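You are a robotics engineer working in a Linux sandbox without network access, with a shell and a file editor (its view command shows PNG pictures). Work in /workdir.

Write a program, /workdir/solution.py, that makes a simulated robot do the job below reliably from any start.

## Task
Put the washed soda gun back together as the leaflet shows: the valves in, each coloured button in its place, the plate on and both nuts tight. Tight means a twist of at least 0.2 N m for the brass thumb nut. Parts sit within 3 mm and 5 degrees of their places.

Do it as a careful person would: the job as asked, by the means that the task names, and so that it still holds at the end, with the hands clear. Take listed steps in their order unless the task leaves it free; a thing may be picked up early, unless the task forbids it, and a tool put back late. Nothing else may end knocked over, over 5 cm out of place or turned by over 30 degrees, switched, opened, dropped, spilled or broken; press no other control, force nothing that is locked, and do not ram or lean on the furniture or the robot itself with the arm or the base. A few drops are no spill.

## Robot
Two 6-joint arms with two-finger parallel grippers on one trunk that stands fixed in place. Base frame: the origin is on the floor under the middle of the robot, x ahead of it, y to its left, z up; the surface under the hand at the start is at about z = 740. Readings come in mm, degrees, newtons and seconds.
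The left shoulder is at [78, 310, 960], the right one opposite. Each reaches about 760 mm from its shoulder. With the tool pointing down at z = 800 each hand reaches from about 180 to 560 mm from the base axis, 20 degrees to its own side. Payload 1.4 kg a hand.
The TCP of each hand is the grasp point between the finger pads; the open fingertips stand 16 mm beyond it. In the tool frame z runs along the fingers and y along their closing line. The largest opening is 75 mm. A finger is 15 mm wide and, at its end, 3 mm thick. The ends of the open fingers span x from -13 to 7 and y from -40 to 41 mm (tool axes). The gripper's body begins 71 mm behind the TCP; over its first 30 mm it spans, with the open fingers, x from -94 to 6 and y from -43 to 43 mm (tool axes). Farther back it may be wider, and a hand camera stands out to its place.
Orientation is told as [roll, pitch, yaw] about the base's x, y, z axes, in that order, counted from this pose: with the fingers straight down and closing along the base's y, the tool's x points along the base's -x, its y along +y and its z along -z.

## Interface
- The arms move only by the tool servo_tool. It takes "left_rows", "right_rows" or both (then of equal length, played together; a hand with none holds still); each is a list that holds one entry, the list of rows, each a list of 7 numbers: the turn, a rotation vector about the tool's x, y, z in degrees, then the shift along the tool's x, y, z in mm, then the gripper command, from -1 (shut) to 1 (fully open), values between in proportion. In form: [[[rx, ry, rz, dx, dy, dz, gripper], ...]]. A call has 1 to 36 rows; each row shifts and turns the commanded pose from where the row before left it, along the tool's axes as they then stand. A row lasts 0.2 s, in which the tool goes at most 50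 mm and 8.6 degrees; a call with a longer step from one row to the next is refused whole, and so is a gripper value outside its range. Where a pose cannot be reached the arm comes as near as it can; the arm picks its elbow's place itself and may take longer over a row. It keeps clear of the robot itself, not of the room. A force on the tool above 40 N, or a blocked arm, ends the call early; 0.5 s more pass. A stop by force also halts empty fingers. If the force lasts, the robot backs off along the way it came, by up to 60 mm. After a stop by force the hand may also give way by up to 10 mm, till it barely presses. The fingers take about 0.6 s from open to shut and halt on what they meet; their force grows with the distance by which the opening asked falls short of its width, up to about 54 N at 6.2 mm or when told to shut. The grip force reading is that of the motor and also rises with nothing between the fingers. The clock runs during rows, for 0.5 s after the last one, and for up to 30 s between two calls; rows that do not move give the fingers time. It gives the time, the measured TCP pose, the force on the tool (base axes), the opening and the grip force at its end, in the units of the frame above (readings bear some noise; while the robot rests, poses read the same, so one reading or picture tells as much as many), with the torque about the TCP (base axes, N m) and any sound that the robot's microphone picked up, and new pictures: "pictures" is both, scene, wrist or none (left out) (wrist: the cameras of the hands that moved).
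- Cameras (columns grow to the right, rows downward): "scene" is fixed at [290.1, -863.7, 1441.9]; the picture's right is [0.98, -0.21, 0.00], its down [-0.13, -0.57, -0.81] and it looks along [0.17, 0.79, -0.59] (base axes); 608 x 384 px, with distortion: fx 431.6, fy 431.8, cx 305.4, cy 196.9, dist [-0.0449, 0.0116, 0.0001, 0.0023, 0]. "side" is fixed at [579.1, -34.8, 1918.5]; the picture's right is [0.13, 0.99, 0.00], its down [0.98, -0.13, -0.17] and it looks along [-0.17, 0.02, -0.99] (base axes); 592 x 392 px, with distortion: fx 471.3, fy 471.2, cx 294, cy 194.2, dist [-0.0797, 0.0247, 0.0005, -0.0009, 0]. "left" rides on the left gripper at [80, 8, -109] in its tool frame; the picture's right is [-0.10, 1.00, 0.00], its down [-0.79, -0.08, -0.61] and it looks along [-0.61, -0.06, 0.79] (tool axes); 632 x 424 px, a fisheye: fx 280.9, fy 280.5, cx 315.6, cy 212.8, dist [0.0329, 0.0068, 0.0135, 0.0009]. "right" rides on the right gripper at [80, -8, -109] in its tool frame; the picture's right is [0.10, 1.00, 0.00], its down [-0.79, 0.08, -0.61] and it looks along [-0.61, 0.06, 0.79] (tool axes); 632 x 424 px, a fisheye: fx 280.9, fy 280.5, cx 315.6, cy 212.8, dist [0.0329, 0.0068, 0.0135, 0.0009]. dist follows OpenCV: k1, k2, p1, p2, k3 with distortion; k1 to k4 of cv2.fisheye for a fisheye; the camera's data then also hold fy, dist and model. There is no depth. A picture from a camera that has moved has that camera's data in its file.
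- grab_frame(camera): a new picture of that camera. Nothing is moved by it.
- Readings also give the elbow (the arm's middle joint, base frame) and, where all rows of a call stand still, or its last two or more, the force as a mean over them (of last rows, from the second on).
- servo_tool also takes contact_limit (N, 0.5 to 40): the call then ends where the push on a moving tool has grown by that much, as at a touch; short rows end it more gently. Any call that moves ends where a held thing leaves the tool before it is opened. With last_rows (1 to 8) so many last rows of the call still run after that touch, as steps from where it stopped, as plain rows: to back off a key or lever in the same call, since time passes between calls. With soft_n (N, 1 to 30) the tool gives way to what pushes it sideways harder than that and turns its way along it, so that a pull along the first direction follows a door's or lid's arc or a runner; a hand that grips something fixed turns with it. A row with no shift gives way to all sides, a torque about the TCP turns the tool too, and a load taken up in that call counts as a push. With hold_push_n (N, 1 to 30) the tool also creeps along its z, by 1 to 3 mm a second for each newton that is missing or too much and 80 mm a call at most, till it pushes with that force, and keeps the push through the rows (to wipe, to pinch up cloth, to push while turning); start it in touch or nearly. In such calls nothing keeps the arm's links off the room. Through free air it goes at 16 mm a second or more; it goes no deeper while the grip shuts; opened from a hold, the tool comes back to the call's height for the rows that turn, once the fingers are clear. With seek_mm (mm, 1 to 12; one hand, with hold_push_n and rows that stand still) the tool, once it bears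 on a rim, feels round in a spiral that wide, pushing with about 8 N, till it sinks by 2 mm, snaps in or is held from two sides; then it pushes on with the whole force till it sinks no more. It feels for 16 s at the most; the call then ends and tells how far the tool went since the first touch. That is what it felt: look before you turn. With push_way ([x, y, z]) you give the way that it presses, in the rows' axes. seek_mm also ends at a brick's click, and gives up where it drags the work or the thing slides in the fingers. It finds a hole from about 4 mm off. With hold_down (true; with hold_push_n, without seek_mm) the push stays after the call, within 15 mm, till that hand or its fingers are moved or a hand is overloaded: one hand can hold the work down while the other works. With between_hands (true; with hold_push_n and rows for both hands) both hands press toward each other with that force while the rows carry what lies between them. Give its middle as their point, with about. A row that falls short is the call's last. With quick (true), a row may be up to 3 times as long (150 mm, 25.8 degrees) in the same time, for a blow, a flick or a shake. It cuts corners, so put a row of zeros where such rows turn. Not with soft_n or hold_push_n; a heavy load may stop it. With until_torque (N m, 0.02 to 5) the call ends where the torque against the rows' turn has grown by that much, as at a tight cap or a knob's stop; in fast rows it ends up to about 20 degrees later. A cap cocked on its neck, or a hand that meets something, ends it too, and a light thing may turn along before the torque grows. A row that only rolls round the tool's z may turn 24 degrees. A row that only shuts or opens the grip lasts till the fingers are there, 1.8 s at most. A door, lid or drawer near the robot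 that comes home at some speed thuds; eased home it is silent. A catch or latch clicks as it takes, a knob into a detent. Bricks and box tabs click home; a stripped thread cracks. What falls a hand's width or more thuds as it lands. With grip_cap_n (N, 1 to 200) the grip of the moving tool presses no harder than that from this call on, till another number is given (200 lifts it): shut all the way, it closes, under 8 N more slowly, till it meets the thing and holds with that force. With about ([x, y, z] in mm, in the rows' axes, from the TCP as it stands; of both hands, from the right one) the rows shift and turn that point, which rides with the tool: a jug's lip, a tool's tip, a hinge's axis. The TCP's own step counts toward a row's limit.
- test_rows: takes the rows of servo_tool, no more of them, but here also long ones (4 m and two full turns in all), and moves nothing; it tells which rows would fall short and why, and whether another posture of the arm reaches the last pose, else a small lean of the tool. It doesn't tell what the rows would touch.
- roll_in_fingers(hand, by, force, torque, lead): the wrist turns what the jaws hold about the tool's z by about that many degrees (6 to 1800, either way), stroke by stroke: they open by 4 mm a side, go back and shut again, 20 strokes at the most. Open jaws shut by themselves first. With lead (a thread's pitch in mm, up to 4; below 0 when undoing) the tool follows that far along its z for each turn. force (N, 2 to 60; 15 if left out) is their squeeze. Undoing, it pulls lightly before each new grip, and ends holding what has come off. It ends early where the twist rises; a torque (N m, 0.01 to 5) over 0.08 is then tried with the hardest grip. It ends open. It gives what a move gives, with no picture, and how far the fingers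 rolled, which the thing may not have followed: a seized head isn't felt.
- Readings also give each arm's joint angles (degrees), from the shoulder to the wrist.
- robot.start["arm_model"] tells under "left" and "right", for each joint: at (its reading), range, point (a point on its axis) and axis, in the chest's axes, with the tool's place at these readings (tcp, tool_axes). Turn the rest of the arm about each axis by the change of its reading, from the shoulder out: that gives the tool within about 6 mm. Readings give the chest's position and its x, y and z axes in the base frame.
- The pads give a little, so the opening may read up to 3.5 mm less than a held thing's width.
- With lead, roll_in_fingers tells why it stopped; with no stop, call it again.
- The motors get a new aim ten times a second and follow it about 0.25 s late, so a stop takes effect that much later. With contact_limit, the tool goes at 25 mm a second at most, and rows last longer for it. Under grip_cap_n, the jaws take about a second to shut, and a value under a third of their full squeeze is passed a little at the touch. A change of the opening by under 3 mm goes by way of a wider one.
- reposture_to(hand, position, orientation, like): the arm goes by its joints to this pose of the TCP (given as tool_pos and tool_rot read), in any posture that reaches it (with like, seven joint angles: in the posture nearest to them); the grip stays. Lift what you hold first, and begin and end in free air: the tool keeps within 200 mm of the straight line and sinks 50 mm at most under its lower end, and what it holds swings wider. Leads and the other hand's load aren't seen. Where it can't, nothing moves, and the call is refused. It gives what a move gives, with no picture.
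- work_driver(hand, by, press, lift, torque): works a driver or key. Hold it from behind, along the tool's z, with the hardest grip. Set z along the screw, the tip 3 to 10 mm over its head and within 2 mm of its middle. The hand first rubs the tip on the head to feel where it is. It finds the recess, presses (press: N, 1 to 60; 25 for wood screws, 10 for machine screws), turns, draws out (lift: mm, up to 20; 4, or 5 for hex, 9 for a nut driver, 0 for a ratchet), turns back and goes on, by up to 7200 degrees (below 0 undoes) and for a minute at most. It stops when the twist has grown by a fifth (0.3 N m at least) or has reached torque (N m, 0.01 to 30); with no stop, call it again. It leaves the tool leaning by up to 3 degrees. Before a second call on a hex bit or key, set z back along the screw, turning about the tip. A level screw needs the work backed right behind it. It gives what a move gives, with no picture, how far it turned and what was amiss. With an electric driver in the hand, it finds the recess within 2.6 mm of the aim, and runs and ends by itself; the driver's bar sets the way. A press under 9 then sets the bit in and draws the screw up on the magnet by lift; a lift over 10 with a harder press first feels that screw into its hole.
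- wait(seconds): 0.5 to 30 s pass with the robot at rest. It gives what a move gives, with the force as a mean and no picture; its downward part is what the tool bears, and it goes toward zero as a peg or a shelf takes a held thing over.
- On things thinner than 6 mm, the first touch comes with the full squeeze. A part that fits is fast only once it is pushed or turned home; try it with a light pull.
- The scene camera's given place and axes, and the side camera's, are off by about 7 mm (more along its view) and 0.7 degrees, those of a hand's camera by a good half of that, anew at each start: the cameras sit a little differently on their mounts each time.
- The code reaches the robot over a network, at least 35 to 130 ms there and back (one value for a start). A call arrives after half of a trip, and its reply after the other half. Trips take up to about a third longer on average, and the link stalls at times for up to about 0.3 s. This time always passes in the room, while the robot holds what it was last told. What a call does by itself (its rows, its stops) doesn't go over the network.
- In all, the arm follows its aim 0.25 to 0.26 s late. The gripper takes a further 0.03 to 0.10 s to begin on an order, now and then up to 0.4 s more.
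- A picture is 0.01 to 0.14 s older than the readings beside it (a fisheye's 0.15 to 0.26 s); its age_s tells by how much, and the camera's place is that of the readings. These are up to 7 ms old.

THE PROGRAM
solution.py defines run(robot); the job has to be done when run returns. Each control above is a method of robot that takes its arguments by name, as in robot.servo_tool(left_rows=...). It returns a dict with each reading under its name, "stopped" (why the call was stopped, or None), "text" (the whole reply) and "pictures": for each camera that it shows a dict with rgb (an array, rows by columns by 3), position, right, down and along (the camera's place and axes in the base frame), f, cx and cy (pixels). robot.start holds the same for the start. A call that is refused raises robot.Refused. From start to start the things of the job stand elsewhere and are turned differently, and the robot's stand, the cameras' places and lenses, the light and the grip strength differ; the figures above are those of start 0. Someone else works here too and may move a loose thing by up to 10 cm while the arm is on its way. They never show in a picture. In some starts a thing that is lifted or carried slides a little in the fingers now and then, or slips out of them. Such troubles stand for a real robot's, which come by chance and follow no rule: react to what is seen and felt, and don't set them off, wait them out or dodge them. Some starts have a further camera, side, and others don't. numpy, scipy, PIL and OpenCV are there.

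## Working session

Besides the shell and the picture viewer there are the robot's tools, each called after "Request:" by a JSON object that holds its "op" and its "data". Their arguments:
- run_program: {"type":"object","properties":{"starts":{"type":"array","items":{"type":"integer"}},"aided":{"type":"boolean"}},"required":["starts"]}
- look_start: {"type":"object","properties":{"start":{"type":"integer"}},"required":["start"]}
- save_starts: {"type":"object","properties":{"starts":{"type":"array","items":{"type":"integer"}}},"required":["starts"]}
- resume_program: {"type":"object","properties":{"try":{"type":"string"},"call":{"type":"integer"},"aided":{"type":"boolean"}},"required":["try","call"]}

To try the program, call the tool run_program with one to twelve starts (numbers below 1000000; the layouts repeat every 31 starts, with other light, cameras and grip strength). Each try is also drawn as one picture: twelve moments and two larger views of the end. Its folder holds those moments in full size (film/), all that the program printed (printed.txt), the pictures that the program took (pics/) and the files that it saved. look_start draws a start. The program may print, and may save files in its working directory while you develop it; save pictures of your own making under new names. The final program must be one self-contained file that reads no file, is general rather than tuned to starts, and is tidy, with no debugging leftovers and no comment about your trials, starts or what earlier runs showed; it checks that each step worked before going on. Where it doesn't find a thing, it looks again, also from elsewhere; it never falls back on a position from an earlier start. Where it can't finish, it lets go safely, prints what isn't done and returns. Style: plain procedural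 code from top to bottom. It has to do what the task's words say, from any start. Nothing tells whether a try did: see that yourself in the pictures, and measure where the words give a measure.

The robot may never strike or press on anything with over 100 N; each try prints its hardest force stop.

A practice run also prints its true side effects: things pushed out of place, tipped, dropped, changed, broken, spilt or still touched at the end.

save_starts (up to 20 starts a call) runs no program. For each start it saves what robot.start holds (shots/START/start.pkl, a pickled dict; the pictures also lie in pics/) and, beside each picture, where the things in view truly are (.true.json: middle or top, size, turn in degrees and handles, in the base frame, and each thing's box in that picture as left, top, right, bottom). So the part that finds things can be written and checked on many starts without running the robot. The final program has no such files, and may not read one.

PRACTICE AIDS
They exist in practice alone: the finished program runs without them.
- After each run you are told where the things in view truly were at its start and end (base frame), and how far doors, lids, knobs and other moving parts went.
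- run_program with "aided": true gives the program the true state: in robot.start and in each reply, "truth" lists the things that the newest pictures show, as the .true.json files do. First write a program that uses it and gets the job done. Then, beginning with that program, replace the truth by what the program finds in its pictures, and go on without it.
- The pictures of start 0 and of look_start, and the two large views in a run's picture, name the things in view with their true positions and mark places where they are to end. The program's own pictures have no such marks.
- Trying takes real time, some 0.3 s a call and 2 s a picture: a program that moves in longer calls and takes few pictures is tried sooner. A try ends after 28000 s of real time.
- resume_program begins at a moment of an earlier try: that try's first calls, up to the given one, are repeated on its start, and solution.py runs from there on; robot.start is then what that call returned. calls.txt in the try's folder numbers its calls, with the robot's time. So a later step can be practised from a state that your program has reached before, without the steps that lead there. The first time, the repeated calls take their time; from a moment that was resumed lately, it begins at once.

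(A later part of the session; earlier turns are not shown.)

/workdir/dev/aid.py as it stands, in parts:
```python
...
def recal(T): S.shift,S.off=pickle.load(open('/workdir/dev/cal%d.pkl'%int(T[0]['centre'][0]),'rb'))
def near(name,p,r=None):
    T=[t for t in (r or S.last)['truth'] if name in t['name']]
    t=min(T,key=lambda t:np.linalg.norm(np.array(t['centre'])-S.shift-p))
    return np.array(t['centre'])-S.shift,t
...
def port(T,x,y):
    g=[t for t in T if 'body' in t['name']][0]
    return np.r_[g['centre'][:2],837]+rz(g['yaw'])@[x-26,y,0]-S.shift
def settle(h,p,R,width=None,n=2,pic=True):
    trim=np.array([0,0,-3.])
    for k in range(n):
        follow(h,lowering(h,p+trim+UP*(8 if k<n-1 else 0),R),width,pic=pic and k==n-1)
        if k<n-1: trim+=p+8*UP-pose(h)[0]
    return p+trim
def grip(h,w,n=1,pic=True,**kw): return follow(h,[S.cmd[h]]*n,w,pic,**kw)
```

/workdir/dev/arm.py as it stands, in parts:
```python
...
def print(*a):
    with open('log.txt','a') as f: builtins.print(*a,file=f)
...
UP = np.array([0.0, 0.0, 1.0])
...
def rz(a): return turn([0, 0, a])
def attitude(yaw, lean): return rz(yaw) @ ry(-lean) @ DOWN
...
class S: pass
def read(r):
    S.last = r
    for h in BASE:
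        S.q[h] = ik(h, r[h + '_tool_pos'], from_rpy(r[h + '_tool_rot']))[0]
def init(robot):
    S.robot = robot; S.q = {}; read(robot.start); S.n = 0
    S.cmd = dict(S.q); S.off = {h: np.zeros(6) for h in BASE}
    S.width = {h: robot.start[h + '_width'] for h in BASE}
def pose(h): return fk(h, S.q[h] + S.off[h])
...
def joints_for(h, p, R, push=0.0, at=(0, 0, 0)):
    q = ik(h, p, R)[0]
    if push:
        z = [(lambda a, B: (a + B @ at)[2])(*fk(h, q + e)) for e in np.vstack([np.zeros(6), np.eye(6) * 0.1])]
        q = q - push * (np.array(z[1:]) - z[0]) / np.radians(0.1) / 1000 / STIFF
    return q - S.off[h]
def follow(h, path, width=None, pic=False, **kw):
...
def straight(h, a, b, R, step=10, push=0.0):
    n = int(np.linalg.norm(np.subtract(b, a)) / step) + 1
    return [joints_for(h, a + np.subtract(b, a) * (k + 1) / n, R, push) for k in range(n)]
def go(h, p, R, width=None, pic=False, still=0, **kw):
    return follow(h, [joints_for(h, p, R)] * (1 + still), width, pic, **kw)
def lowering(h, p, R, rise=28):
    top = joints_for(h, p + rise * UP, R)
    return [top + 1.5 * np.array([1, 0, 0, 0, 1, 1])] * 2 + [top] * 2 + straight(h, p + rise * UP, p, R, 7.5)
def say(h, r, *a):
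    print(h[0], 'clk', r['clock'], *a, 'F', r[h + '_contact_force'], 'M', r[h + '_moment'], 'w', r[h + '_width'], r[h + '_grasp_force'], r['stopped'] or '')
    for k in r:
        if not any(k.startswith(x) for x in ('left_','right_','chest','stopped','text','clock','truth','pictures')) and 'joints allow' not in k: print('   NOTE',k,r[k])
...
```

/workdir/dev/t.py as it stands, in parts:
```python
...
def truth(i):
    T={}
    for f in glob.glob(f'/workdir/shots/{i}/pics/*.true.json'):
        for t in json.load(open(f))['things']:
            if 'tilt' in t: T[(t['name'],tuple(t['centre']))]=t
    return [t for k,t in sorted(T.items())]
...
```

View /workdir/v/a.png

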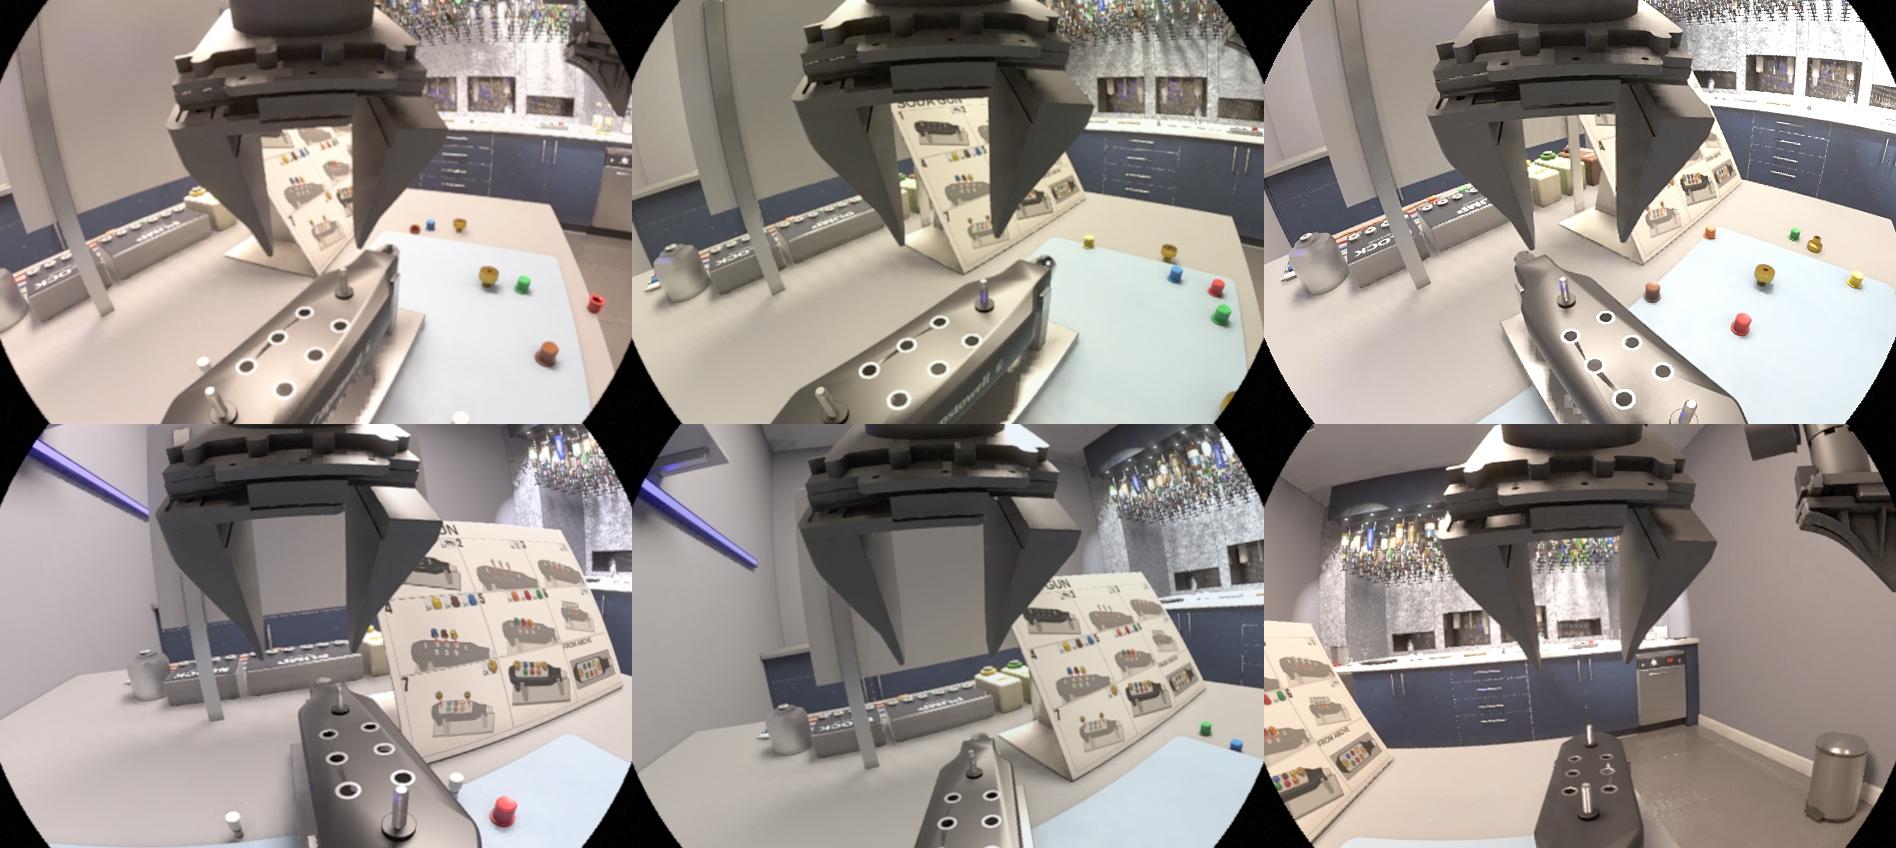

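```bash
cd /workdir; cat > dev/e9.py <<'EOF'
def run(robot):
    init(robot); T=tt.truth(0); h='left'; recal(T)
    P=port(T,18,0); R=attitude(-90,25)
    go(h,P+[0,0,90],R,width=75)
    follow(h,lowering(h,P+[0,0,30],R)); trim=P+[0,0,30]-pose(h)[0]
    c=P+[0,0,-12]+trim; follow(h,lowering(h,c+UP*30,R)+straight(h,c+UP*30,c,R),pic=True); grip(h,0)
    c=pose(h)[0]
    def g(): t=near('body',P)[1]; print('   gun',t['centre'],t['yaw'],t['tilt'],t['foot_top_z'],S.last.get('left_mean force'))
    follow(h,[joints_for(h,c,R,-F) for F in (4,8,11,14,14,14)],pic=True); g()
    for k in (1,2):
        follow(h,straight(h,c+[0,-20*k+20,0],c+[0,-20*k,0],R,5,-14),pic=True); g()
    c=pose(h)[0]
    for F in (17,20,23,26,29):
        follow(h,[joints_for(h,c,R,-F)]*3,pic=True); g()
        if pose(h)[0][2]>c[2]+20: break
    follow(h,[joints_for(h,c,R,-f) for f in np.arange(F,0,-2)],pic=True); g()
    grip(h,75); go(h,c+UP*70,R,pic=True); g()
EOF
cat dev/arm.py dev/aid.py dev/e9.py > solution.py
```

```text
(no output)
```

Request:
{"op": "run_program", "data": {"starts": [0], "aided": true}}

```text
start 0: the program ran to its end; ended at 27 s after 15 calls; force stops 0; side effects: none; picture: runs/014_start0/film.png
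truly, at the start (base frame, mm): soda gun body middle [488.0, 63.0, 805.0], turned -90.0 degrees; gun valve middle [257.0, 177.0, 753.0], turned 56.0 degrees; blue gun button middle [401.0, 66.0, 758.0], turned 94.0 degrees; gun valve middle [578.0, 234.0, 753.0], turned -150.0 degrees; brown gun button middle [314.0, -205.0, 758.0], turned 45.0 degrees; gun valve middle [555.0, 91.0, 763.0], turned -11.0 degrees; yellow gun button middle [557.0, -229.0, 758.0], turned 128.0 degrees; gun valve middle [573.0, 410.0, 745.0], turned -5.0 degrees; green gun button middle [300.0, -24.0, 758.0], turned 55.0 degrees; gun valve middle [363.0, 10.0, 763.0], turned 171.0 degrees; red gun button middle [284.0, -67.0, 758.0], turned 156.0 degrees; gun valve middle [559.0, 185.0, 763.0], turned 4.0 degrees; orange gun button middle [492.0, -308.0, 748.0], turned 2.0 degrees; button plate middle [353.0, 216.0, 761.0], turned -90.0 degrees; brass thumb nut middle [444.0, 219.0, 761.0], turned -23.0 degrees; brass thumb nut middle [373.0, -156.0, 761.0], turned -133.0 degrees
truly, at the end (base frame, mm): soda gun body middle [485.0, 48.0, 805.0], turned -91.0 degrees; gun valve middle [257.0, 177.0, 753.0], turned 56.0 degrees; blue gun button middle [401.0, 66.0, 758.0], turned 94.0 degrees; gun valve middle [578.0, 234.0, 753.0], turned -150.0 degrees; brown gun button middle [314.0, -205.0, 758.0], turned 45.0 degrees; gun valve middle [555.0, 91.0, 763.0], turned -11.0 degrees; yellow gun button middle [557.0, -229.0, 758.0], turned 128.0 degrees; gun valve middle [573.0, 410.0, 745.0], turned -5.0 degrees; green gun button middle [300.0, -24.0, 758.0], turned 55.0 degrees; gun valve middle [363.0, 10.0, 763.0], turned 171.0 degrees; red gun button middle [284.0, -67.0,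 758.0], turned 156.0 degrees; gun valve middle [559.0, 185.0, 763.0], turned 4.0 degrees; orange gun button middle [492.0, -308.0, 748.0], turned 2.0 degrees; button plate middle [353.0, 216.0, 761.0], turned -90.0 degrees; brass thumb nut middle [444.0, 219.0, 761.0], turned -23.0 degrees; brass thumb nut middle [373.0, -156.0, 761.0], turned -133.0 degrees
```

```bash
cd /workdir; cat runs/014_start0/log.txt | cut -c1-260
```

```text
l clk 3.4 [489.4  75.2 930.6] cmd- [-0.6 -4.1 -3.6] [-0.3  0.2 -0.6] F [-4.8, 1.7, -0.7] M [0.07, -0.01, 0.07] w 75.0 0.1 
l clk 5.6 [493.   72.8 875.6] cmd- [-4.2 -1.6 -8.5] [0.1 0.9 0.1] F [0.3, 0.7, 0.7] M [0.02, 0.02, -0.03] w 75.0 0.0 
l clk 8.5 [487.4  70.6 824.6] cmd- [-2.8 -1.1 -8.1] [0.1 0.7 0.1] F [-2.4, 1.3, 0.5] M [0.02, -0.01, -0.03] w 75.0 0.1 
l clk 9.5 [487.5  70.2 824.3] cmd- [-2.9 -0.7 -7.7] [0.2 0.7 0.1] F [0.7, 1.0, 1.3] M [0.12, 0.53, -0.16] w 64.2 54.0 
l clk 11.3 [488.8  70.2 827.5] cmd- [ 24.4 -18.8  52.2] [-5.5 -6.9 -0.8] F [-2.6, 1.0, -13.6] M [0.0, 0.12, 0.02] w 63.9 52.9 
   gun [487.0, 63.0, 805.0] -90.0 0 [750.0, 861.0] [-0.86, 0.24, -14.67]
l clk 13.0 [487.9  67.9 827.4] cmd- [ 25.1 -37.6  54.6] [-7.7 -7.6 -1.4] F [-3.9, 6.7, -13.4] M [-0.3, -0.07, -0.17] w 63.8 53.1 
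   gun [487.0, 63.0, 805.0] -90.0 0 [750.0, 860.0] None
l clk 14.6 [488.2  60.6 828.2] cmd- [ 24.6 -51.4  56.2] [-10.7  -8.4  -2.8] F [-5.5, 8.9, -12.4] M [-0.14, -0.27, -0.02] w 63.8 52.6 
   gun [488.0, 57.0, 805.0] -88.0 0 [750.0, 861.0] None
l clk 15.8 [489.8  65.3 828.7] cmd- [ 28.1 -27.5  69.2] [-9.7 -9.5 -2.4] F [3.2, -2.3, -8.3] M [0.51, -0.08, 0.22] w 63.8 52.8 
   gun [487.0, 57.0, 805.0] -89.0 0 [750.0, 860.0] [4.71, -2.29, -8.79]
l clk 17.0 [489.9  65.  829.2] cmd- [ 32.2 -30.7  82. ] [-10.4 -11.2  -2.6] F [2.4, -1.2, -10.6] M [0.46, -0.06, 0.12] w 63.8 52.0 
   gun [487.0, 57.0, 805.0] -89.0 0 [750.0, 860.0] [1.99, -1.06, -10.56]
l clk 18.2 [489.6  64.5 829.8] cmd- [ 36.3 -33.5  94.9] [-11.6 -12.8  -2.7] F [3.3, -1.4, -13.2] M [0.33, -0.05, 0.17] w 63.8 52.5 
   gun [487.0, 57.0, 805.0] -89.0 0 [750.0, 861.0] [3.3, -1.23, -12.9]
l clk 19.4 [490.9  61.3 833.1] cmd- [ 38.5 -33.5 105.3] [-11.4 -14.3  -2.4] F [1.9, 0.0, -20.5] M [0.17, 0.04, 0.05] w 63.8 52.6 
   gun [489.0, 54.0, 809.0] -89.0 2 [750.0, 867.0] [1.15, -0.04, -20.52]
l clk 20.6 [496.3  55.1 841.2] cmd- [ 36.3 -30.3 111.1] [-10.7 -14.3  -1.9] F [2.1, -1.5, -21.0] M [0.02, 0.03, 0.05] w 63.8 52.5 
   gun [494.0, 47.0, 817.0] -90.0 4 [752.0, 881.0] [2.83, -1.07, -21.54]
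l clk 24.3 [486.   58.5 825.8] cmd- [4.1 0.7 6.3] [-1.2 -0.6  0.2] F [2.1, -2.1, -0.5] M [0.48, 0.61, -0.09] w 63.8 54.2 
   gun [484.0, 48.0, 805.0] -91.0 0 [750.0, 861.0] None
l clk 25.7 [485.4  57.8 825.8] cmd- [4.7 1.4 6.3] [-1.2 -0.7  0.4] F [-0.9, 0.8, -0.1] M [-0.01, 0.01, -0.03] w 74.8 0.0 
l clk 26.7 [486.   61.  889.5] cmd- [ 2.2 -0.3  8.7] [-0.6 -0.8  0.1] F [-1.1, -0.4, -1.3] M [-0.03, -0.07, 0.02] w 74.8 0.0 
   gun [485.0, 48.0, 805.0] -91.0 0 [750.0, 860.0] None
```

```bash
cd /workdir
cat >> dev/aid.py <<'EOF'
def tr(name,p):
    m,t=near(name,p); print('   true',name,m-p,'yaw',t['yaw'],'tilt',t['tilt'],t['foot_top_z']); return m,t
def hover(h,name,goal,R,n=3,yaw=None):
    p,Q=pose(h); m,t=near(name,p); c=goal-R@Q.T@(m-p)+[0,0,2]
    for k in range(n):
        follow(h,lowering(h,c,R),pic=True); m,t=tr(name,goal)
        e=goal-m; e[2]=0
        if yaw is not None:
            a=(yaw-t['yaw']+90)%180-90; R=rz(a)@R
        else: a=0
        if np.abs(e).max()<0.7 and abs(a)<.6: break
        c=c+e
    return c+UP*(goal-m)[2],R
def press(h,c,R,depth,F,at=(0,0,0),rise=True):
    e=c-UP*depth
    return follow(h,(lowering(h,c,R) if rise else [])+straight(h,c,e,R,4)+[joints_for(h,e,R,f,at) for f in np.linspace(0,F,4)[1:]]*1+[joints_for(h,e,R,F,at)],pic=True)
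def let_go(h,w):
    p,R=pose(h); follow(h,[joints_for(h,p,R)]*2); grip(h,w,pic=False); follow(h,straight(h,p,p+UP*60,R,15),pic=True)
EOF
cat > dev/e10.py <<'EOF'
def run(robot):
    init(robot); T=tt.truth(0); h='left'; recal(T)
    c=np.array([353,216,764])-S.shift; R=attitude(-90,15)
    go(h,c+[0,0,90],R,width=75); settle(h,c+[0,0,12]-R[:,0]*0,R); grip(h,0); tr('plate',c)
    follow(h,straight(h,c+UP*12,c+UP*150,R,30),pic=True); tr('plate',pose(h)[0])
    P=port(T,0,0); go(h,P+[0,0,70],R,pic=True)
    c,R=hover(h,'plate',P+[0,0,23+2.5+5],R,yaw=-90)
    press(h,c,R,24,4); tr('plate',P); let_go(h,75); tr('plate',P)
    c=np.array([444,219,767])-S.shift; R=attitude(-90,0)
    go(h,c+[0,0,150],R,width=45); settle(h,c+[0,0,11],R); grip(h,0); tr('nut',c)
    follow(h,straight(h,c+UP*12,c+UP*150,R,30),pic=True); tr('nut',pose(h)[0])
    P=port(T,-58,0); R=attitude(-20,0); go(h,P+[0,0,80],R,pic=True)
    c,R=hover(h,'nut',P+[0,0,23+11+5],R)
    press(h,c,R,9,4); tr('nut',P)
    for k in range(3):
        r=robot.roll_in_fingers(hand=h,by=720,force=15,torque=0.3,lead=1.0); read(r); say(h,r,pose(h)[0]); print(r['text'][-500:])
        S.last=dict(r,truth=robot.grab_frame(camera=h)['truth']); tr('nut',P)
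EOF
cat dev/arm.py dev/aid.py dev/e10.py > solution.py
```

```text
(no output)
```

Request:
{"op": "run_program", "data": {"starts": [0], "aided": true}}

```text
start 0: the program ran to its end; ended at 46 s after 28 calls; force stops 0; side effects: none; picture: runs/015_start0/film.png
truly, at the start (base frame, mm): soda gun body middle [488.0, 63.0, 805.0], turned -90.0 degrees; gun valve middle [257.0, 177.0, 753.0], turned 56.0 degrees; blue gun button middle [401.0, 66.0, 758.0], turned 94.0 degrees; gun valve middle [578.0, 234.0, 753.0], turned -150.0 degrees; brown gun button middle [314.0, -205.0, 758.0], turned 45.0 degrees; gun valve middle [555.0, 91.0, 763.0], turned -11.0 degrees; yellow gun button middle [557.0, -229.0, 758.0], turned 128.0 degrees; gun valve middle [573.0, 410.0, 745.0], turned -5.0 degrees; green gun button middle [300.0, -24.0, 758.0], turned 55.0 degrees; gun valve middle [363.0, 10.0, 763.0], turned 171.0 degrees; red gun button middle [284.0, -67.0, 758.0], turned 156.0 degrees; gun valve middle [559.0, 185.0, 763.0], turned 4.0 degrees; orange gun button middle [492.0, -308.0, 748.0], turned 2.0 degrees; button plate middle [353.0, 216.0, 761.0], turned -90.0 degrees; brass thumb nut middle [444.0, 219.0, 761.0], turned -23.0 degrees; brass thumb nut middle [373.0, -156.0, 761.0], turned -133.0 degrees
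truly, at the end (base frame, mm): soda gun body middle [488.0, 63.0, 805.0], turned -90.0 degrees; gun valve middle [257.0, 177.0, 753.0], turned 56.0 degrees; blue gun button middle [401.0, 66.0, 758.0], turned 94.0 degrees; gun valve middle [578.0, 234.0, 753.0], turned -150.0 degrees; brown gun button middle [314.0, -205.0, 758.0], turned 45.0 degrees; gun valve middle [555.0, 91.0, 763.0], turned -11.0 degrees; yellow gun button middle [557.0, -229.0, 758.0], turned 128.0 degrees; gun valve middle [573.0, 410.0, 745.0], turned -5.0 degrees; green gun button middle [300.0, -24.0, 758.0], turned 55.0 degrees; gun valve middle [363.0, 10.0, 763.0], turned 171.0 degrees; red gun button middle [284.0, -67.0, 758.0], turned 156.0 degrees; gun valve middle [559.0, 185.0, 763.0], turned 4.0 degrees; orange gun button middle [492.0, -308.0, 748.0], turned 2.0 degrees; button plate middle [487.0, 89.0, 844.0], turned -90.0 degrees; brass thumb nut middle [444.0, 219.0, 761.0], turned -23.0 degrees; brass thumb nut middle [373.0, -156.0, 761.0], turned -133.0 degrees
```

```bash
cd /workdir; cat runs/015_start0/log.txt | grep -v "^right_\|^left_\|^chest" | cut -c1-260
```

```text
l clk 2.9 [358.8 218.5 858.6] cmd- [-5.  -2.3 -4.6] [-0.1  0.2 -0.5] F [-0.5, 0.3, 1.5] M [0.07, 0.03, 0.06] w 75.0 0.1 
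l clk 5.3 [357.9 217.  785.4] cmd- [-4.  -0.8 -4.3] [-0.2  0.5 -0.1] F [0.3, 0.9, 0.8] M [0.02, 0.02, -0.04] w 75.0 0.0 
l clk 7.5 [352.9 216.3 775.4] cmd- [-3.2 -1.  -3.6] [-0.1  0.4 -0. ] F [0.3, 0.2, 0.7] M [0.03, 0.02, -0.03] w 75.0 0.1 
l clk 9.0 [352.6 215.8 775. ] cmd- [-2.9 -0.5 -3.2] [-0.   0.4 -0. ] F [0.5, 0.8, 1.9] M [-0.04, -0.02, -0.03] w 56.9 54.0 
   true plate [ 0. -1. -3.] yaw -90.0 tilt 0 [759.0, 764.0]
l clk 10.6 [350.6 217.3 908.6] cmd- [ 3.3 -1.2  5.4] [-0.5 -1.  -0.1] F [0.3, 0.1, -2.1] M [-0.04, -0.01, 0.04] w 56.9 53.8 
   true plate [ -1.7  -0.2 -14.6] yaw -90.0 tilt 2 [891.0, 898.0]
l clk 12.2 [487.3  91.6 908.6] cmd- [ 1.5 -2.4 -1.5] [ 0.1 -0.1  0.1] F [-4.6, 3.5, -3.0] M [-0.03, -0.05, -0.06] w 56.9 53.5 
l clk 14.4 [490.2  91.7 881.3] cmd- [-0.9 -3.2  0.8] [-0.4 -0.1 -0.1] F [1.2, 0.6, -1.4] M [0.01, -0.03, -0.02] w 56.9 54.1 
   true plate [2.  4.  0.5] yaw -90.0 tilt 1 [864.0, 871.0]
l clk 16.6 [488.4  87.9 879.5] cmd- [-1.1 -3.4  2.6] [-0.6 -0.3 -0.2] F [4.2, -1.5, -0.2] M [0.01, 0.02, -0.02] w 56.9 54.0 
   true plate [ 0.   0.  -1.5] yaw -90.0 tilt 1 [862.0, 870.0]
l clk 21.0 [487.3  88.2 856.7] cmd- [ -6.2  -0.6 -10.8] [ 0.5  1.7 -0.1] F [1.1, -0.2, 4.4] M [-0.04, -0.03, 0.0] w 56.9 53.5 
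   true plate [-1.  0.  7.] yaw -90.0 tilt 1 [841.0, 847.0]
l clk 22.0 [487.7  88.7 857.2] cmd- [-0.4 -0.5 -0.5] [ 0.  0. -0.] F [1.7, -1.6, 1.8] M [0.0, -0.04, 0.0] w 56.9 54.3 
l clk 23.0 [487.5  88.6 856.5] cmd- [-0.2 -0.4  0.2] [ 0.  0. -0.] F [1.2, 0.0, 1.1] M [0.05, 0.02, -0.02] w 74.9 0.1 
l clk 24.6 [487.9  88.9 914.1] cmd- [-0.6 -0.7  2.6] [-0.1 -0.1  0. ] F [-2.3, 0.5, -1.0] M [-0.01, -0.02, 0.01] w 74.9 0.0 
   true plate [-1.  0.  7.] yaw -90.0 tilt 0 [841.0, 846.0]
l clk 26.0 [445.  217.5 913. ] cmd- [-0.1  1.6  4.1] [-0.1 -0.7  0.1] F [4.5, -1.3, 0.4] M [0.0, -0.01, 0.03] w 44.9 0.1 
l clk 28.6 [453.5 225.8 809.2] cmd- [ -8.7  -6.6 -26.1] [-1.2  2.7 -0.7] F [-2.2, 2.7, 9.4] M [-0.44, -0.27, -0.01] w 45.0 0.0 
l clk 30.8 [454.8 227.6 804.6] cmd- [-18.7 -15.1 -52.7] [-2.   4.1 -1.8] F [-7.0, 6.2, 23.5] M [-1.49, -0.88, -0.28] w 44.4 0.1 
l clk 32.0 [478.5 228.8 806.1] cmd- [-42.4 -16.3 -54.1] [-2.7  9.8 -2.5] F [-2.0, 6.2, 19.1] M [-1.24, -0.11, -0.09] w 0.1 42.0 
   true nut [ 0.  0. -6.] yaw -23.0 tilt 0 [750.0, 772.0]
l clk 33.8 [442.8 224.1 908.8] cmd- [ 2.  -4.9  8.3] [-0.9 -0.9 -0.4] F [0.2, -0.2, -1.0] M [0.02, -0.03, 0.03] w 0.1 41.8 
   true nut [   2.    -4.9 -147.7] yaw -23.0 tilt 0 [750.0, 772.0]
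l clk 35.8 [483.6 176.3 928. ] cmd- [  3.2 -28.5 -11.8] [-0.   0.8 23.6] F [-3.0, 2.5, -0.2] M [0.02, -0.07, -0.01] w 0.1 41.6 
   NOTE left hand out of reach, approached as far as the arm can row 7 (row 7: joint 4 at its end (1 is at the shoulder); short by 10.0 mm and 8.0 degrees)
l clk 36.6 [479.2 175.9 927.2] cmd- [-26.5 -18.8  59. ] [-0.2  0.2 21. ] F [5.2, -2.1, 0.8] M [0.0, 0.03, -0.01] w 0.1 41.8 
   NOTE left hand out of reach, approached as far as the arm can row 1 (row 1: joint 4 at its end (1 is at the shoulder); short by 20.0 mm and 5.0 degrees)
   true nut [ -44.   72. -115.] yaw -23.0 tilt 0 [750.0, 772.0]
l clk 37.4 [475.3 171.9 930.2] cmd- [-25.5 -56.1  33. ] [-0.1  0.4 18.6] F [2.9, 0.3, 0.7] M [0.0, 0.02, -0.02] w 0.1 41.9 
   NOTE left hand out of reach, approached as far as the arm can row 1 (row 1: joint 4 at its end (1 is at the shoulder); short by 17.0 mm and 5.0 degrees)
   true nut [ -44.   72. -115.] yaw -23.0 tilt 0 [750.0, 772.0]
l clk 38.2 [471.9 164.4 931.8] cmd- [-27.3 -82.1  10.7] [-0.   0.5 16.7] F [0.6, -0.5, -0.7] M [0.01, -0.01, 0.04] w 0.1 41.5 
   NOTE left hand out of reach, approached as far as the arm can row 1 (row 1: joint 4 at its end (1 is at the shoulder); short by 20.0 mm and 4.0 degrees)
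   true nut [ -44.   72. -115.] yaw -23.0 tilt 0 [750.0, 772.0]
l clk 39.0 [467.3 157.  935.8] cmd- [-47.8 -89.6  29.8] [ 0.2  1.1 15.2] F [1.5, -1.1, -0.5] M [-0.02, 0.0, -0.02] w 0.1 41.4 
   NOTE left hand out of reach, approached as far as the arm can row 1 (row 1: joint 4 at its end (1 is at the shoulder); short by 29.0 mm and 4.0 degrees)
   true nut [-44.  72. -76.] yaw -23.0 tilt 0 [750.0, 772.0]
l clk 41.1 [467.3 157.1 935.9] F [2.7, -0.8, 0.6] M [-0.01, 0.03, -0.01] w 0.1 41.5 the jaws are shut, and hold nothing
   NOTE fingers rolled 0.0
   NOTE strokes 0

fingers rolled: 0.0
strokes: 0
stopped: the jaws are shut, and hold nothing
   true nut [-44.  72. -76.] yaw -23.0 tilt 0 [750.0, 772.0]
l clk 43.3 [467.3 157.  936. ] F [1.9, -0.1, 0.1] M [-0.03, -0.02, -0.02] w 0.1 42.2 the jaws are shut, and hold nothing
   NOTE fingers rolled 0.0
   NOTE strokes 0
0.2]
fingers rolled: 0.0
strokes: 0
stopped: the jaws are shut, and hold nothing
   true nut [-44.  72. -76.] yaw -23.0 tilt 0 [750.0, 772.0]
l clk 45.5 [467.3 157.  936.1] F [2.6, -0.1, -0.1] M [-0.06, 0.0, -0.02] w 0.1 41.5 the jaws are shut, and hold nothing
   NOTE fingers rolled 0.0
   NOTE strokes 0
0.2]
fingers rolled: 0.0
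strokes: 0
stopped: the jaws are shut, and hold nothing
   true nut [-44.  72. -76.] yaw -23.0 tilt 0 [750.0, 772.0]
```

```bash
cd /workdir; sed -n 10,14p runs/015_start0/calls.txt; cat > dev/e10.py <<'EOF'
def run(robot):
    init(robot); T=tt.truth(0); h='left'; recal(T)
    c=np.array([444,219,767])-S.shift; R=attitude(20,15)
    go(h,c+[0,0,140],R,width=45); settle(h,c+[0,0,12]+R[:,0]*-2,R); grip(h,0,grip_cap_n=20); tr('nut',c)
    follow(h,straight(h,c+UP*12,c+UP*140,R,30),pic=True); tr('nut',pose(h)[0])
    P=port(T,-58,0); R=attitude(30,15); go(h,P+[0,0,70],R,pic=True)
    c,R=hover(h,'nut',P+[0,0,23+11+5],R)
    press(h,c,R,9,4); m,t=tr('nut',P)
    p,Q=pose(h); held=Q.T@(m-p); m=np.r_[P[:2],m[2]]
    for k in range(14):
        at=lambda a,F: joints_for(h,m-rz(a)@R@held,rz(a)@R,F,held)
        follow(h,[at(-a,3) for a in np.arange(8,97,8)]+[at(-96,3)],width=0,pic=True); n,t=tr('nut',P); m[2]=n[2]
        follow(h,[at(-96,0)],width=37)
        follow(h,[at(-a,0) for a in np.arange(88,-1,-8)]); grip(h,0,pic=False)
EOF
cat dev/arm.py dev/aid.py dev/e10.py > solution.py
```

```text
10 22.0 s servo_tool
11 23.0 s servo_tool
12 24.6 s servo_tool
13 26.0 s servo_tool
14 28.6 s servo_tool
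```

Request:
{"op": "resume_program", "data": {"try": "015_start0", "call": 12, "aided": true}}

```text
start 0: the program ran to its end; ended at 187 s after 66 calls; force stops 0; side effects: sg nut0 is still touched; picture: runs/016_start0/film.png
truly, at the start (base frame, mm): soda gun body middle [488.0, 63.0, 805.0], turned -90.0 degrees; gun valve middle [257.0, 177.0, 753.0], turned 56.0 degrees; blue gun button middle [401.0, 66.0, 758.0], turned 94.0 degrees; gun valve middle [578.0, 234.0, 753.0], turned -150.0 degrees; brown gun button middle [314.0, -205.0, 758.0], turned 45.0 degrees; gun valve middle [555.0, 91.0, 763.0], turned -11.0 degrees; yellow gun button middle [557.0, -229.0, 758.0], turned 128.0 degrees; gun valve middle [573.0, 410.0, 745.0], turned -5.0 degrees; green gun button middle [300.0, -24.0, 758.0], turned 55.0 degrees; gun valve middle [363.0, 10.0, 763.0], turned 171.0 degrees; red gun button middle [284.0, -67.0, 758.0], turned 156.0 degrees; gun valve middle [559.0, 185.0, 763.0], turned 4.0 degrees; orange gun button middle [492.0, -308.0, 748.0], turned 2.0 degrees; button plate middle [353.0, 216.0, 761.0], turned -90.0 degrees; brass thumb nut middle [444.0, 219.0, 761.0], turned -23.0 degrees; brass thumb nut middle [373.0, -156.0, 761.0], turned -133.0 degrees
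truly, at the end (base frame, mm): soda gun body middle [488.0, 63.0, 805.0], turned -90.0 degrees; gun valve middle [257.0, 177.0, 753.0], turned 56.0 degrees; blue gun button middle [401.0, 66.0, 758.0], turned 94.0 degrees; gun valve middle [578.0, 234.0, 753.0], turned -150.0 degrees; brown gun button middle [314.0, -205.0, 758.0], turned 45.0 degrees; gun valve middle [555.0, 91.0, 763.0], turned -11.0 degrees; yellow gun button middle [557.0, -229.0, 758.0], turned 128.0 degrees; gun valve middle [573.0, 410.0, 745.0], turned -5.0 degrees; green gun button middle [300.0, -24.0, 758.0], turned 55.0 degrees; gun valve middle [363.0, 10.0, 763.0], turned 171.0 degrees; red gun button middle [284.0, -67.0, 758.0], turned 156.0 degrees; gun valve middle [559.0, 185.0, 763.0], turned 4.0 degrees; orange gun button middle [492.0, -308.0, 748.0], turned 2.0 degrees; button plate middle [487.0, 89.0, 844.0], turned -90.0 degrees; brass thumb nut middle [488.0, 148.0, 862.0], turned -151.0 degrees; brass thumb nut middle [373.0, -156.0, 761.0], turned -133.0 degrees
```

```bash
cd /workdir; cat runs/016_start0*/log.txt | grep -v "^right_\|^left_\|^chest" | cut -c1-220 | awk 'NR<16 || /true/ || /w 2[0-9]/' | head -70
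```

```text
l clk 27.9 [444.1 217.2 905.6] cmd- [0.7 2.  1.5] [ 0.4 -0.7  0.3] F [2.2, -0.3, 0.0] M [-0.03, 0.04, -0.04] w 44.9 0.1 
l clk 30.5 [448.9 220.8 790.7] cmd- [-2.3 -1.  -6.1] [-0.2  0.5 -0.2] F [-0.1, 0.7, 1.4] M [0.02, -0.01, -0.03] w 44.9 0.0 
l clk 32.7 [447.2 219.4 780.4] cmd- [-2.8 -0.6 -7. ] [ 0.2  0.6 -0.1] F [0.1, 0.8, 0.4] M [0.01, 0.01, -0.01] w 44.9 0.0 
l clk 35.2 [445.9 218.7 779.8] cmd- [-1.5  0.1 -6.4] [ 0.1  0.3 -0.1] F [-2.4, 0.7, 0.5] M [0.0, -0.03, -0.02] w 23.9 16.2 
   true nut [-1.  1. -6.] yaw -20.0 tilt 2 [750.0, 773.0]
l clk 36.8 [442.7 219.3 900.7] cmd- [ 2.2 -0.1  6.4] [ 0. -1. -0.] F [-0.2, -0.3, -1.9] M [-0.05, -0.06, -0.02] w 23.9 16.5 
   true nut [ -4.8   0.9 -19.6] yaw -20.0 tilt 1 [870.0, 892.0]
l clk 37.8 [486.4 147.9 909.9] cmd- [ 2.4 -0.8 -2.8] [0.5 0.  0.1] F [-1.9, 0.7, -0.5] M [-0.01, 0.02, -0.07] w 23.9 16.1 
l clk 40.0 [492.9 148.2 904.2] cmd- [-0.5 -1.5 -7.4] [ 0.1  0.7 -0. ] F [0.9, -0.2, 0.4] M [0.06, 0.02, -0.03] w 23.9 16.1 
   true nut [1. 3. 9.] yaw -10.0 tilt 2 [874.0, 897.0]
l clk 42.2 [492.5 145.1 903.5] cmd- [-1.1 -1.4 -6.6] [0.1 0.4 0.1] F [2.0, 0.0, -0.3] M [0.03, 0.06, -0.07] w 23.9 16.0 
   true nut [ 0. -1.  9.] yaw -10.0 tilt 2 [873.0, 896.0]
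l clk 44.4 [490.4 146.9 897.4] cmd- [ 1.  -2.1 -0.5] [-0.3 -0.1 -0.1] F [2.8, -0.5, 1.0] M [0.04, 0.0, 0.01] w 23.9 16.6 
   true nut [-2.  1.  2.] yaw -10.0 tilt 1 [867.0, 889.0]
l clk 48.6 [492.  146.7 882.1] cmd- [-4.8 -0.7 -9.3] [ 0.3  1.8 -0.2] F [2.8, -0.8, 1.9] M [0.0, 0.02, -0.01] w 23.9 16.3 
   true nut [ 0.  1. 26.] yaw -10.0 tilt 0 [852.0, 874.0]
l clk 52.4 [489.8 143.5 881.6] cmd- [-7.5  2.3 -9.1] [ 0.9  2.1 -0.6] F [-1.6, 0.1, 3.5] M [0.04, 0.0, 0.02] w 23.9 15.8 
   true nut [ 0.  1. 26.] yaw -104.0 tilt 0 [852.0, 874.0]
   true nut [ 0.  1. 26.] yaw -109.0 tilt 0 [852.0, 874.0]
   true nut [ 0.  1. 26.] yaw -110.0 tilt 0 [852.0, 874.0]
l clk 79.0 [488.7 146.4 885.2] cmd- [ 3.2 -0.5 -3.1] [-0.3 -0.6  0. ] F [-0.8, 0.6, 0.7] M [0.0, 0.0, 0.02] w 23.9 16.6 
l clk 82.2 [487.6 147.1 883.6] cmd- [ -5.3  -1.2 -11.1] [-0.5  2.2 -0.8] F [-1.5, 0.9, 2.4] M [0.02, -0.03, 0.01] w 24.3 17.1 
   true nut [ 0.  1. 26.] yaw 152.0 tilt 0 [852.0, 874.0]
   true nut [ 0.  1. 26.] yaw 152.0 tilt 0 [852.0, 874.0]
   true nut [ 0.  1. 26.] yaw 149.0 tilt 0 [852.0, 874.0]
   true nut [ 0.  1. 26.] yaw 148.0 tilt 0 [852.0, 874.0]
   true nut [ 0.  1. 26.] yaw 146.0 tilt 0 [852.0, 874.0]
   true nut [ 0.  1. 26.] yaw 146.0 tilt 0 [852.0, 874.0]
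   true nut [ 0.  1. 26.] yaw 145.0 tilt 0 [852.0, 874.0]
l clk 149.2 [488.7 144.6 885.2] cmd- [ 3.2  1.3 -3.1] [-0.4 -0.7 -0. ] F [-2.0, 1.5, 0.3] M [0.01, -0.02, 0.05] w 23.8 16.6 
l clk 152.4 [487.9 146.3 883.1] cmd- [ -5.6  -0.4 -10.7] [-0.5  1.5 -1.1] F [-3.5, 2.1, 1.8] M [0.08, -0.12, 0.02] w 24.1 17.1 
   true nut [ 0.  1. 25.] yaw 44.0 tilt 0 [851.0, 873.0]
l clk 158.4 [490.4 145.5 883.8] cmd- [ 1.5  0.4 -2.7] [-0.7 -0.6 -0.1] F [-1.5, 1.2, 1.7] M [0.0, 0.0, 0.02] w 25.1 16.1 
l clk 161.6 [489.1 144.4 882.2] cmd- [ -6.8   1.5 -10.7] [ 0.1  1.7 -1.3] F [-1.9, 0.8, 2.9] M [0.0, 0.03, 0.02] w 25.1 16.4 
   true nut [ 0.  1. 25.] yaw -49.0 tilt 0 [851.0, 873.0]
l clk 168.0 [489.3 144.9 884.9] cmd- [ 2.6  1.  -3.8] [-0.6 -0.6 -0. ] F [2.4, -0.9, 1.8] M [0.04, 0.04, 0.06] w 23.7 16.1 
l clk 171.2 [488.5 145.6 883.1] cmd- [ -6.2   0.3 -11.7] [-0.3  1.7 -1.2] F [-2.0, 1.2, 1.9] M [0.05, 0.0, 0.06] w 23.9 17.5 
   true nut [ 0.  1. 25.] yaw -136.0 tilt 0 [851.0, 873.0]
   true nut [ 0.  1. 25.] yaw -135.0 tilt 0 [851.0, 873.0]
l clk 187.2 [489.7 145.3 883.6] cmd- [ 2.2  0.6 -2.5] [-0.7 -0.7 -0.1] F [-3.4, 1.4, -0.9] M [0.02, -0.02, -0.05] w 24.0 16.7 
```

```bash
cd /workdir; cat runs/016_start0*/log.txt | cut -c1-200 | sed -n 17,42p
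```

```text
l clk 52.4 [489.8 143.5 881.6] cmd- [-7.5  2.3 -9.1] [ 0.9  2.1 -0.6] F [-1.6, 0.1, 3.5] M [0.04, 0.0, 0.02] w 23.9 15.8 
   true nut [ 0.  1. 26.] yaw -104.0 tilt 0 [852.0, 874.0]
l clk 53.2 [486.8 144.5 882.1] cmd- [ 0.4 -0.3  0.1] [ 0.1 -0.1 -0.5] F [1.4, -0.9, 0.5] M [0.04, 0.01, 0.06] w 37.4 0.0 
l clk 56.2 [491.2 144.3 885.4] cmd- [ 0.7  1.6 -3.3] [0.5 0.4 0.1] F [-5.6, 1.5, -1.3] M [0.0, -0.03, -0.04] w 37.4 0.0 
l clk 59.0 [490.9 144.2 886.6] cmd- [ 0.9  1.7 -4.5] [0.3 0.4 0.1] F [-2.3, 1.1, -0.3] M [0.01, -0.02, 0.0] w 0.1 0.1 
l clk 62.2 [489.2 140.2 886.3] cmd- [ -6.8   5.7 -13.8] [ 1.5  2.7 -0.4] F [-1.8, 0.1, 1.6] M [-0.03, -0.04, -0.01] w 0.1 0.1 
   true nut [ 0.  1. 26.] yaw -109.0 tilt 0 [852.0, 874.0]
l clk 63.5 [486.3 142.8 885.6] cmd- [ 1.   1.5 -3.5] [ 0.5  0.  -0.2] F [-3.3, 0.6, -0.8] M [0.01, 0.0, 0.03] w 37.4 0.0 
l clk 66.4 [490.9 142.8 886.5] cmd- [ 0.9  3.1 -4.4] [0.6 0.5 0.3] F [0.2, 0.1, 0.5] M [0.0, 0.07, -0.05] w 37.4 0.2 
l clk 69.4 [491.2 144.4 886.7] cmd- [ 0.6  1.5 -4.6] [0.2 0.4 0.1] F [0.0, 0.7, -0.2] M [0.04, 0.0, 0.02] w 0.0 22.9 
l clk 72.6 [488.6 141.1 886.4] cmd- [ -6.2   4.8 -13.9] [ 1.4  2.4 -0.5] F [-2.8, 1.2, 1.5] M [-0.02, -0.02, 0.05] w 0.0 22.0 
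   true nut [ 0.  1. 26.] yaw -110.0 tilt 0 [852.0, 874.0]
l clk 74.0 [487.3 142.2 886.5] cmd- [-0.   2.1 -4.4] [ 0.4  0.6 -0.2] F [-2.8, 0.7, -0.4] M [0.0, 0.03, 0.03] w 37.2 0.1 
l clk 77.0 [491.4 142.6 885.7] cmd- [ 0.5  3.3 -3.6] [0.5 0.2 0.4] F [1.3, -0.6, -0.1] M [0.03, 0.03, -0.01] w 37.2 0.1 
l clk 79.0 [488.7 146.4 885.2] cmd- [ 3.2 -0.5 -3.1] [-0.3 -0.6  0. ] F [-0.8, 0.6, 0.7] M [0.0, 0.0, 0.02] w 23.9 16.6 
l clk 82.2 [487.6 147.1 883.6] cmd- [ -5.3  -1.2 -11.1] [-0.5  2.2 -0.8] F [-1.5, 0.9, 2.4] M [0.02, -0.03, 0.01] w 24.3 17.1 
   true nut [ 0.  1. 26.] yaw 152.0 tilt 0 [852.0, 874.0]
l clk 83.5 [487.4 144.3 883.8] cmd- [-0.2 -0.  -1.6] [-0.1  0.3 -0.6] F [-0.9, 0.5, -0.4] M [0.02, -0.03, 0.02] w 37.3 0.0 
l clk 86.6 [490.2 142.5 885.5] cmd- [ 1.7  3.4 -3.4] [0.5 0.2 0.4] F [-4.1, 2.1, -1.3] M [-0.06, -0.03, -0.06] w 37.3 0.0 
l clk 88.5 [492.1 144.6 886.5] cmd- [-0.3  1.3 -4.4] [ 0.1  0.2 -0.2] F [2.9, -1.1, 1.5] M [0.04, 0.04, -0.03] w 11.0 0.3 
l clk 91.7 [489.2 139.9 886. ] cmd- [ -6.8   6.  -13.5] [ 1.1  2.4 -0.6] F [-2.1, -0.3, 3.3] M [-0.02, -0.02, 0.04] w 0.0 5.8 
   true nut [ 0.  1. 26.] yaw 152.0 tilt 0 [852.0, 874.0]
l clk 93.0 [489.2 141.9 885.4] cmd- [-2.   2.4 -3.2] [ 0.2  0.8 -0.4] F [0.8, -0.5, 0.0] M [0.02, -0.03, 0.01] w 37.0 0.1 
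l clk 96.2 [491.7 143.1 885. ] cmd- [ 0.2  2.8 -2.9] [0.4 0.2 0.2] F [-4.7, 0.9, -0.9] M [0.03, -0.05, -0.05] w 37.0 0.1 
l clk 99.0 [492.1 143.5 886.4] cmd- [-0.3  2.4 -4.3] [ 0.1  0.3 -0.1] F [-2.1, 1.6, 0.3] M [-0.03, -0.03, 0.02] w 0.0 22.5 
l clk 102.2 [490.4 140.  886. ] cmd- [ -8.    5.9 -13.5] [ 1.2  2.6 -0.4] F [-1.4, 0.6, 2.7] M [0.02, -0.02, 0.03] w 0.0 22.3 
```

```bash
cd /workdir
cat > dev/e10.py <<'EOF'
def run(robot):
    init(robot); T=tt.truth(0); h='left'; recal(T)
    P=port(T,-58,0); R=attitude(50,15); m=np.r_[P[:2],862]; held=R.T@(m-np.r_[P[:2]+rz(50)[:2,0]*-2,878])
    grip(h,37,2,False,grip_cap_n=20)
    at=lambda a,F: joints_for(h,m-rz(a)@R@held,rz(a)@R,F,held)
    follow(h,[at(0,0)]*2,pic=True)
    for k in range(17):
        if k==15: grip(h,37,1,False,grip_cap_n=35)
        if k==16: grip(h,37,1,False,grip_cap_n=200)
        grip(h,0,1,False)
        r=follow(h,[at(-a,2) for a in np.arange(8,145,8)]+[at(-144,2)]*2,pic=True); n,t=tr('nut',P); m[2]=n[2]
        grip(h,37,1,False)
        follow(h,[at(-a,0) for a in np.arange(136,-1,-8)])
EOF
cat dev/arm.py dev/aid.py dev/e10.py > solution.py
```

```text
(no output)
```

Request:
{"op": "resume_program", "data": {"try": "016_start0", "call": 77, "aided": true}}

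```text
start 0: the program ran to its end; ended at 390 s after 72 calls; force stops 0; side effects: none; picture: runs/017_start0/film.png
truly, at the start (base frame, mm): soda gun body middle [488.0, 63.0, 805.0], turned -90.0 degrees; gun valve middle [257.0, 177.0, 753.0], turned 56.0 degrees; blue gun button middle [401.0, 66.0, 758.0], turned 94.0 degrees; gun valve middle [578.0, 234.0, 753.0], turned -150.0 degrees; brown gun button middle [314.0, -205.0, 758.0], turned 45.0 degrees; gun valve middle [555.0, 91.0, 763.0], turned -11.0 degrees; yellow gun button middle [557.0, -229.0, 758.0], turned 128.0 degrees; gun valve middle [573.0, 410.0, 745.0], turned -5.0 degrees; green gun button middle [300.0, -24.0, 758.0], turned 55.0 degrees; gun valve middle [363.0, 10.0, 763.0], turned 171.0 degrees; red gun button middle [284.0, -67.0, 758.0], turned 156.0 degrees; gun valve middle [559.0, 185.0, 763.0], turned 4.0 degrees; orange gun button middle [492.0, -308.0, 748.0], turned 2.0 degrees; button plate middle [353.0, 216.0, 761.0], turned -90.0 degrees; brass thumb nut middle [444.0, 219.0, 761.0], turned -23.0 degrees; brass thumb nut middle [373.0, -156.0, 761.0], turned -133.0 degrees
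truly, at the end (base frame, mm): soda gun body middle [488.0, 63.0, 805.0], turned -90.0 degrees; gun valve middle [257.0, 177.0, 753.0], turned 56.0 degrees; blue gun button middle [401.0, 66.0, 758.0], turned 94.0 degrees; gun valve middle [578.0, 234.0, 753.0], turned -150.0 degrees; brown gun button middle [314.0, -205.0, 758.0], turned 45.0 degrees; gun valve middle [555.0, 91.0, 763.0], turned -11.0 degrees; yellow gun button middle [557.0, -229.0, 758.0], turned 128.0 degrees; gun valve middle [573.0, 410.0, 745.0], turned -5.0 degrees; green gun button middle [300.0, -24.0, 758.0], turned 55.0 degrees; gun valve middle [363.0, 10.0, 763.0], turned 171.0 degrees; red gun button middle [284.0, -67.0, 758.0], turned 156.0 degrees; gun valve middle [559.0, 185.0, 763.0], turned 4.0 degrees; orange gun button middle [492.0, -308.0, 748.0], turned 2.0 degrees; button plate middle [487.0, 89.0, 844.0], turned -90.0 degrees; brass thumb nut middle [488.0, 148.0, 857.0], turned -50.0 degrees; brass thumb nut middle [373.0, -156.0, 761.0], turned -133.0 degrees
```

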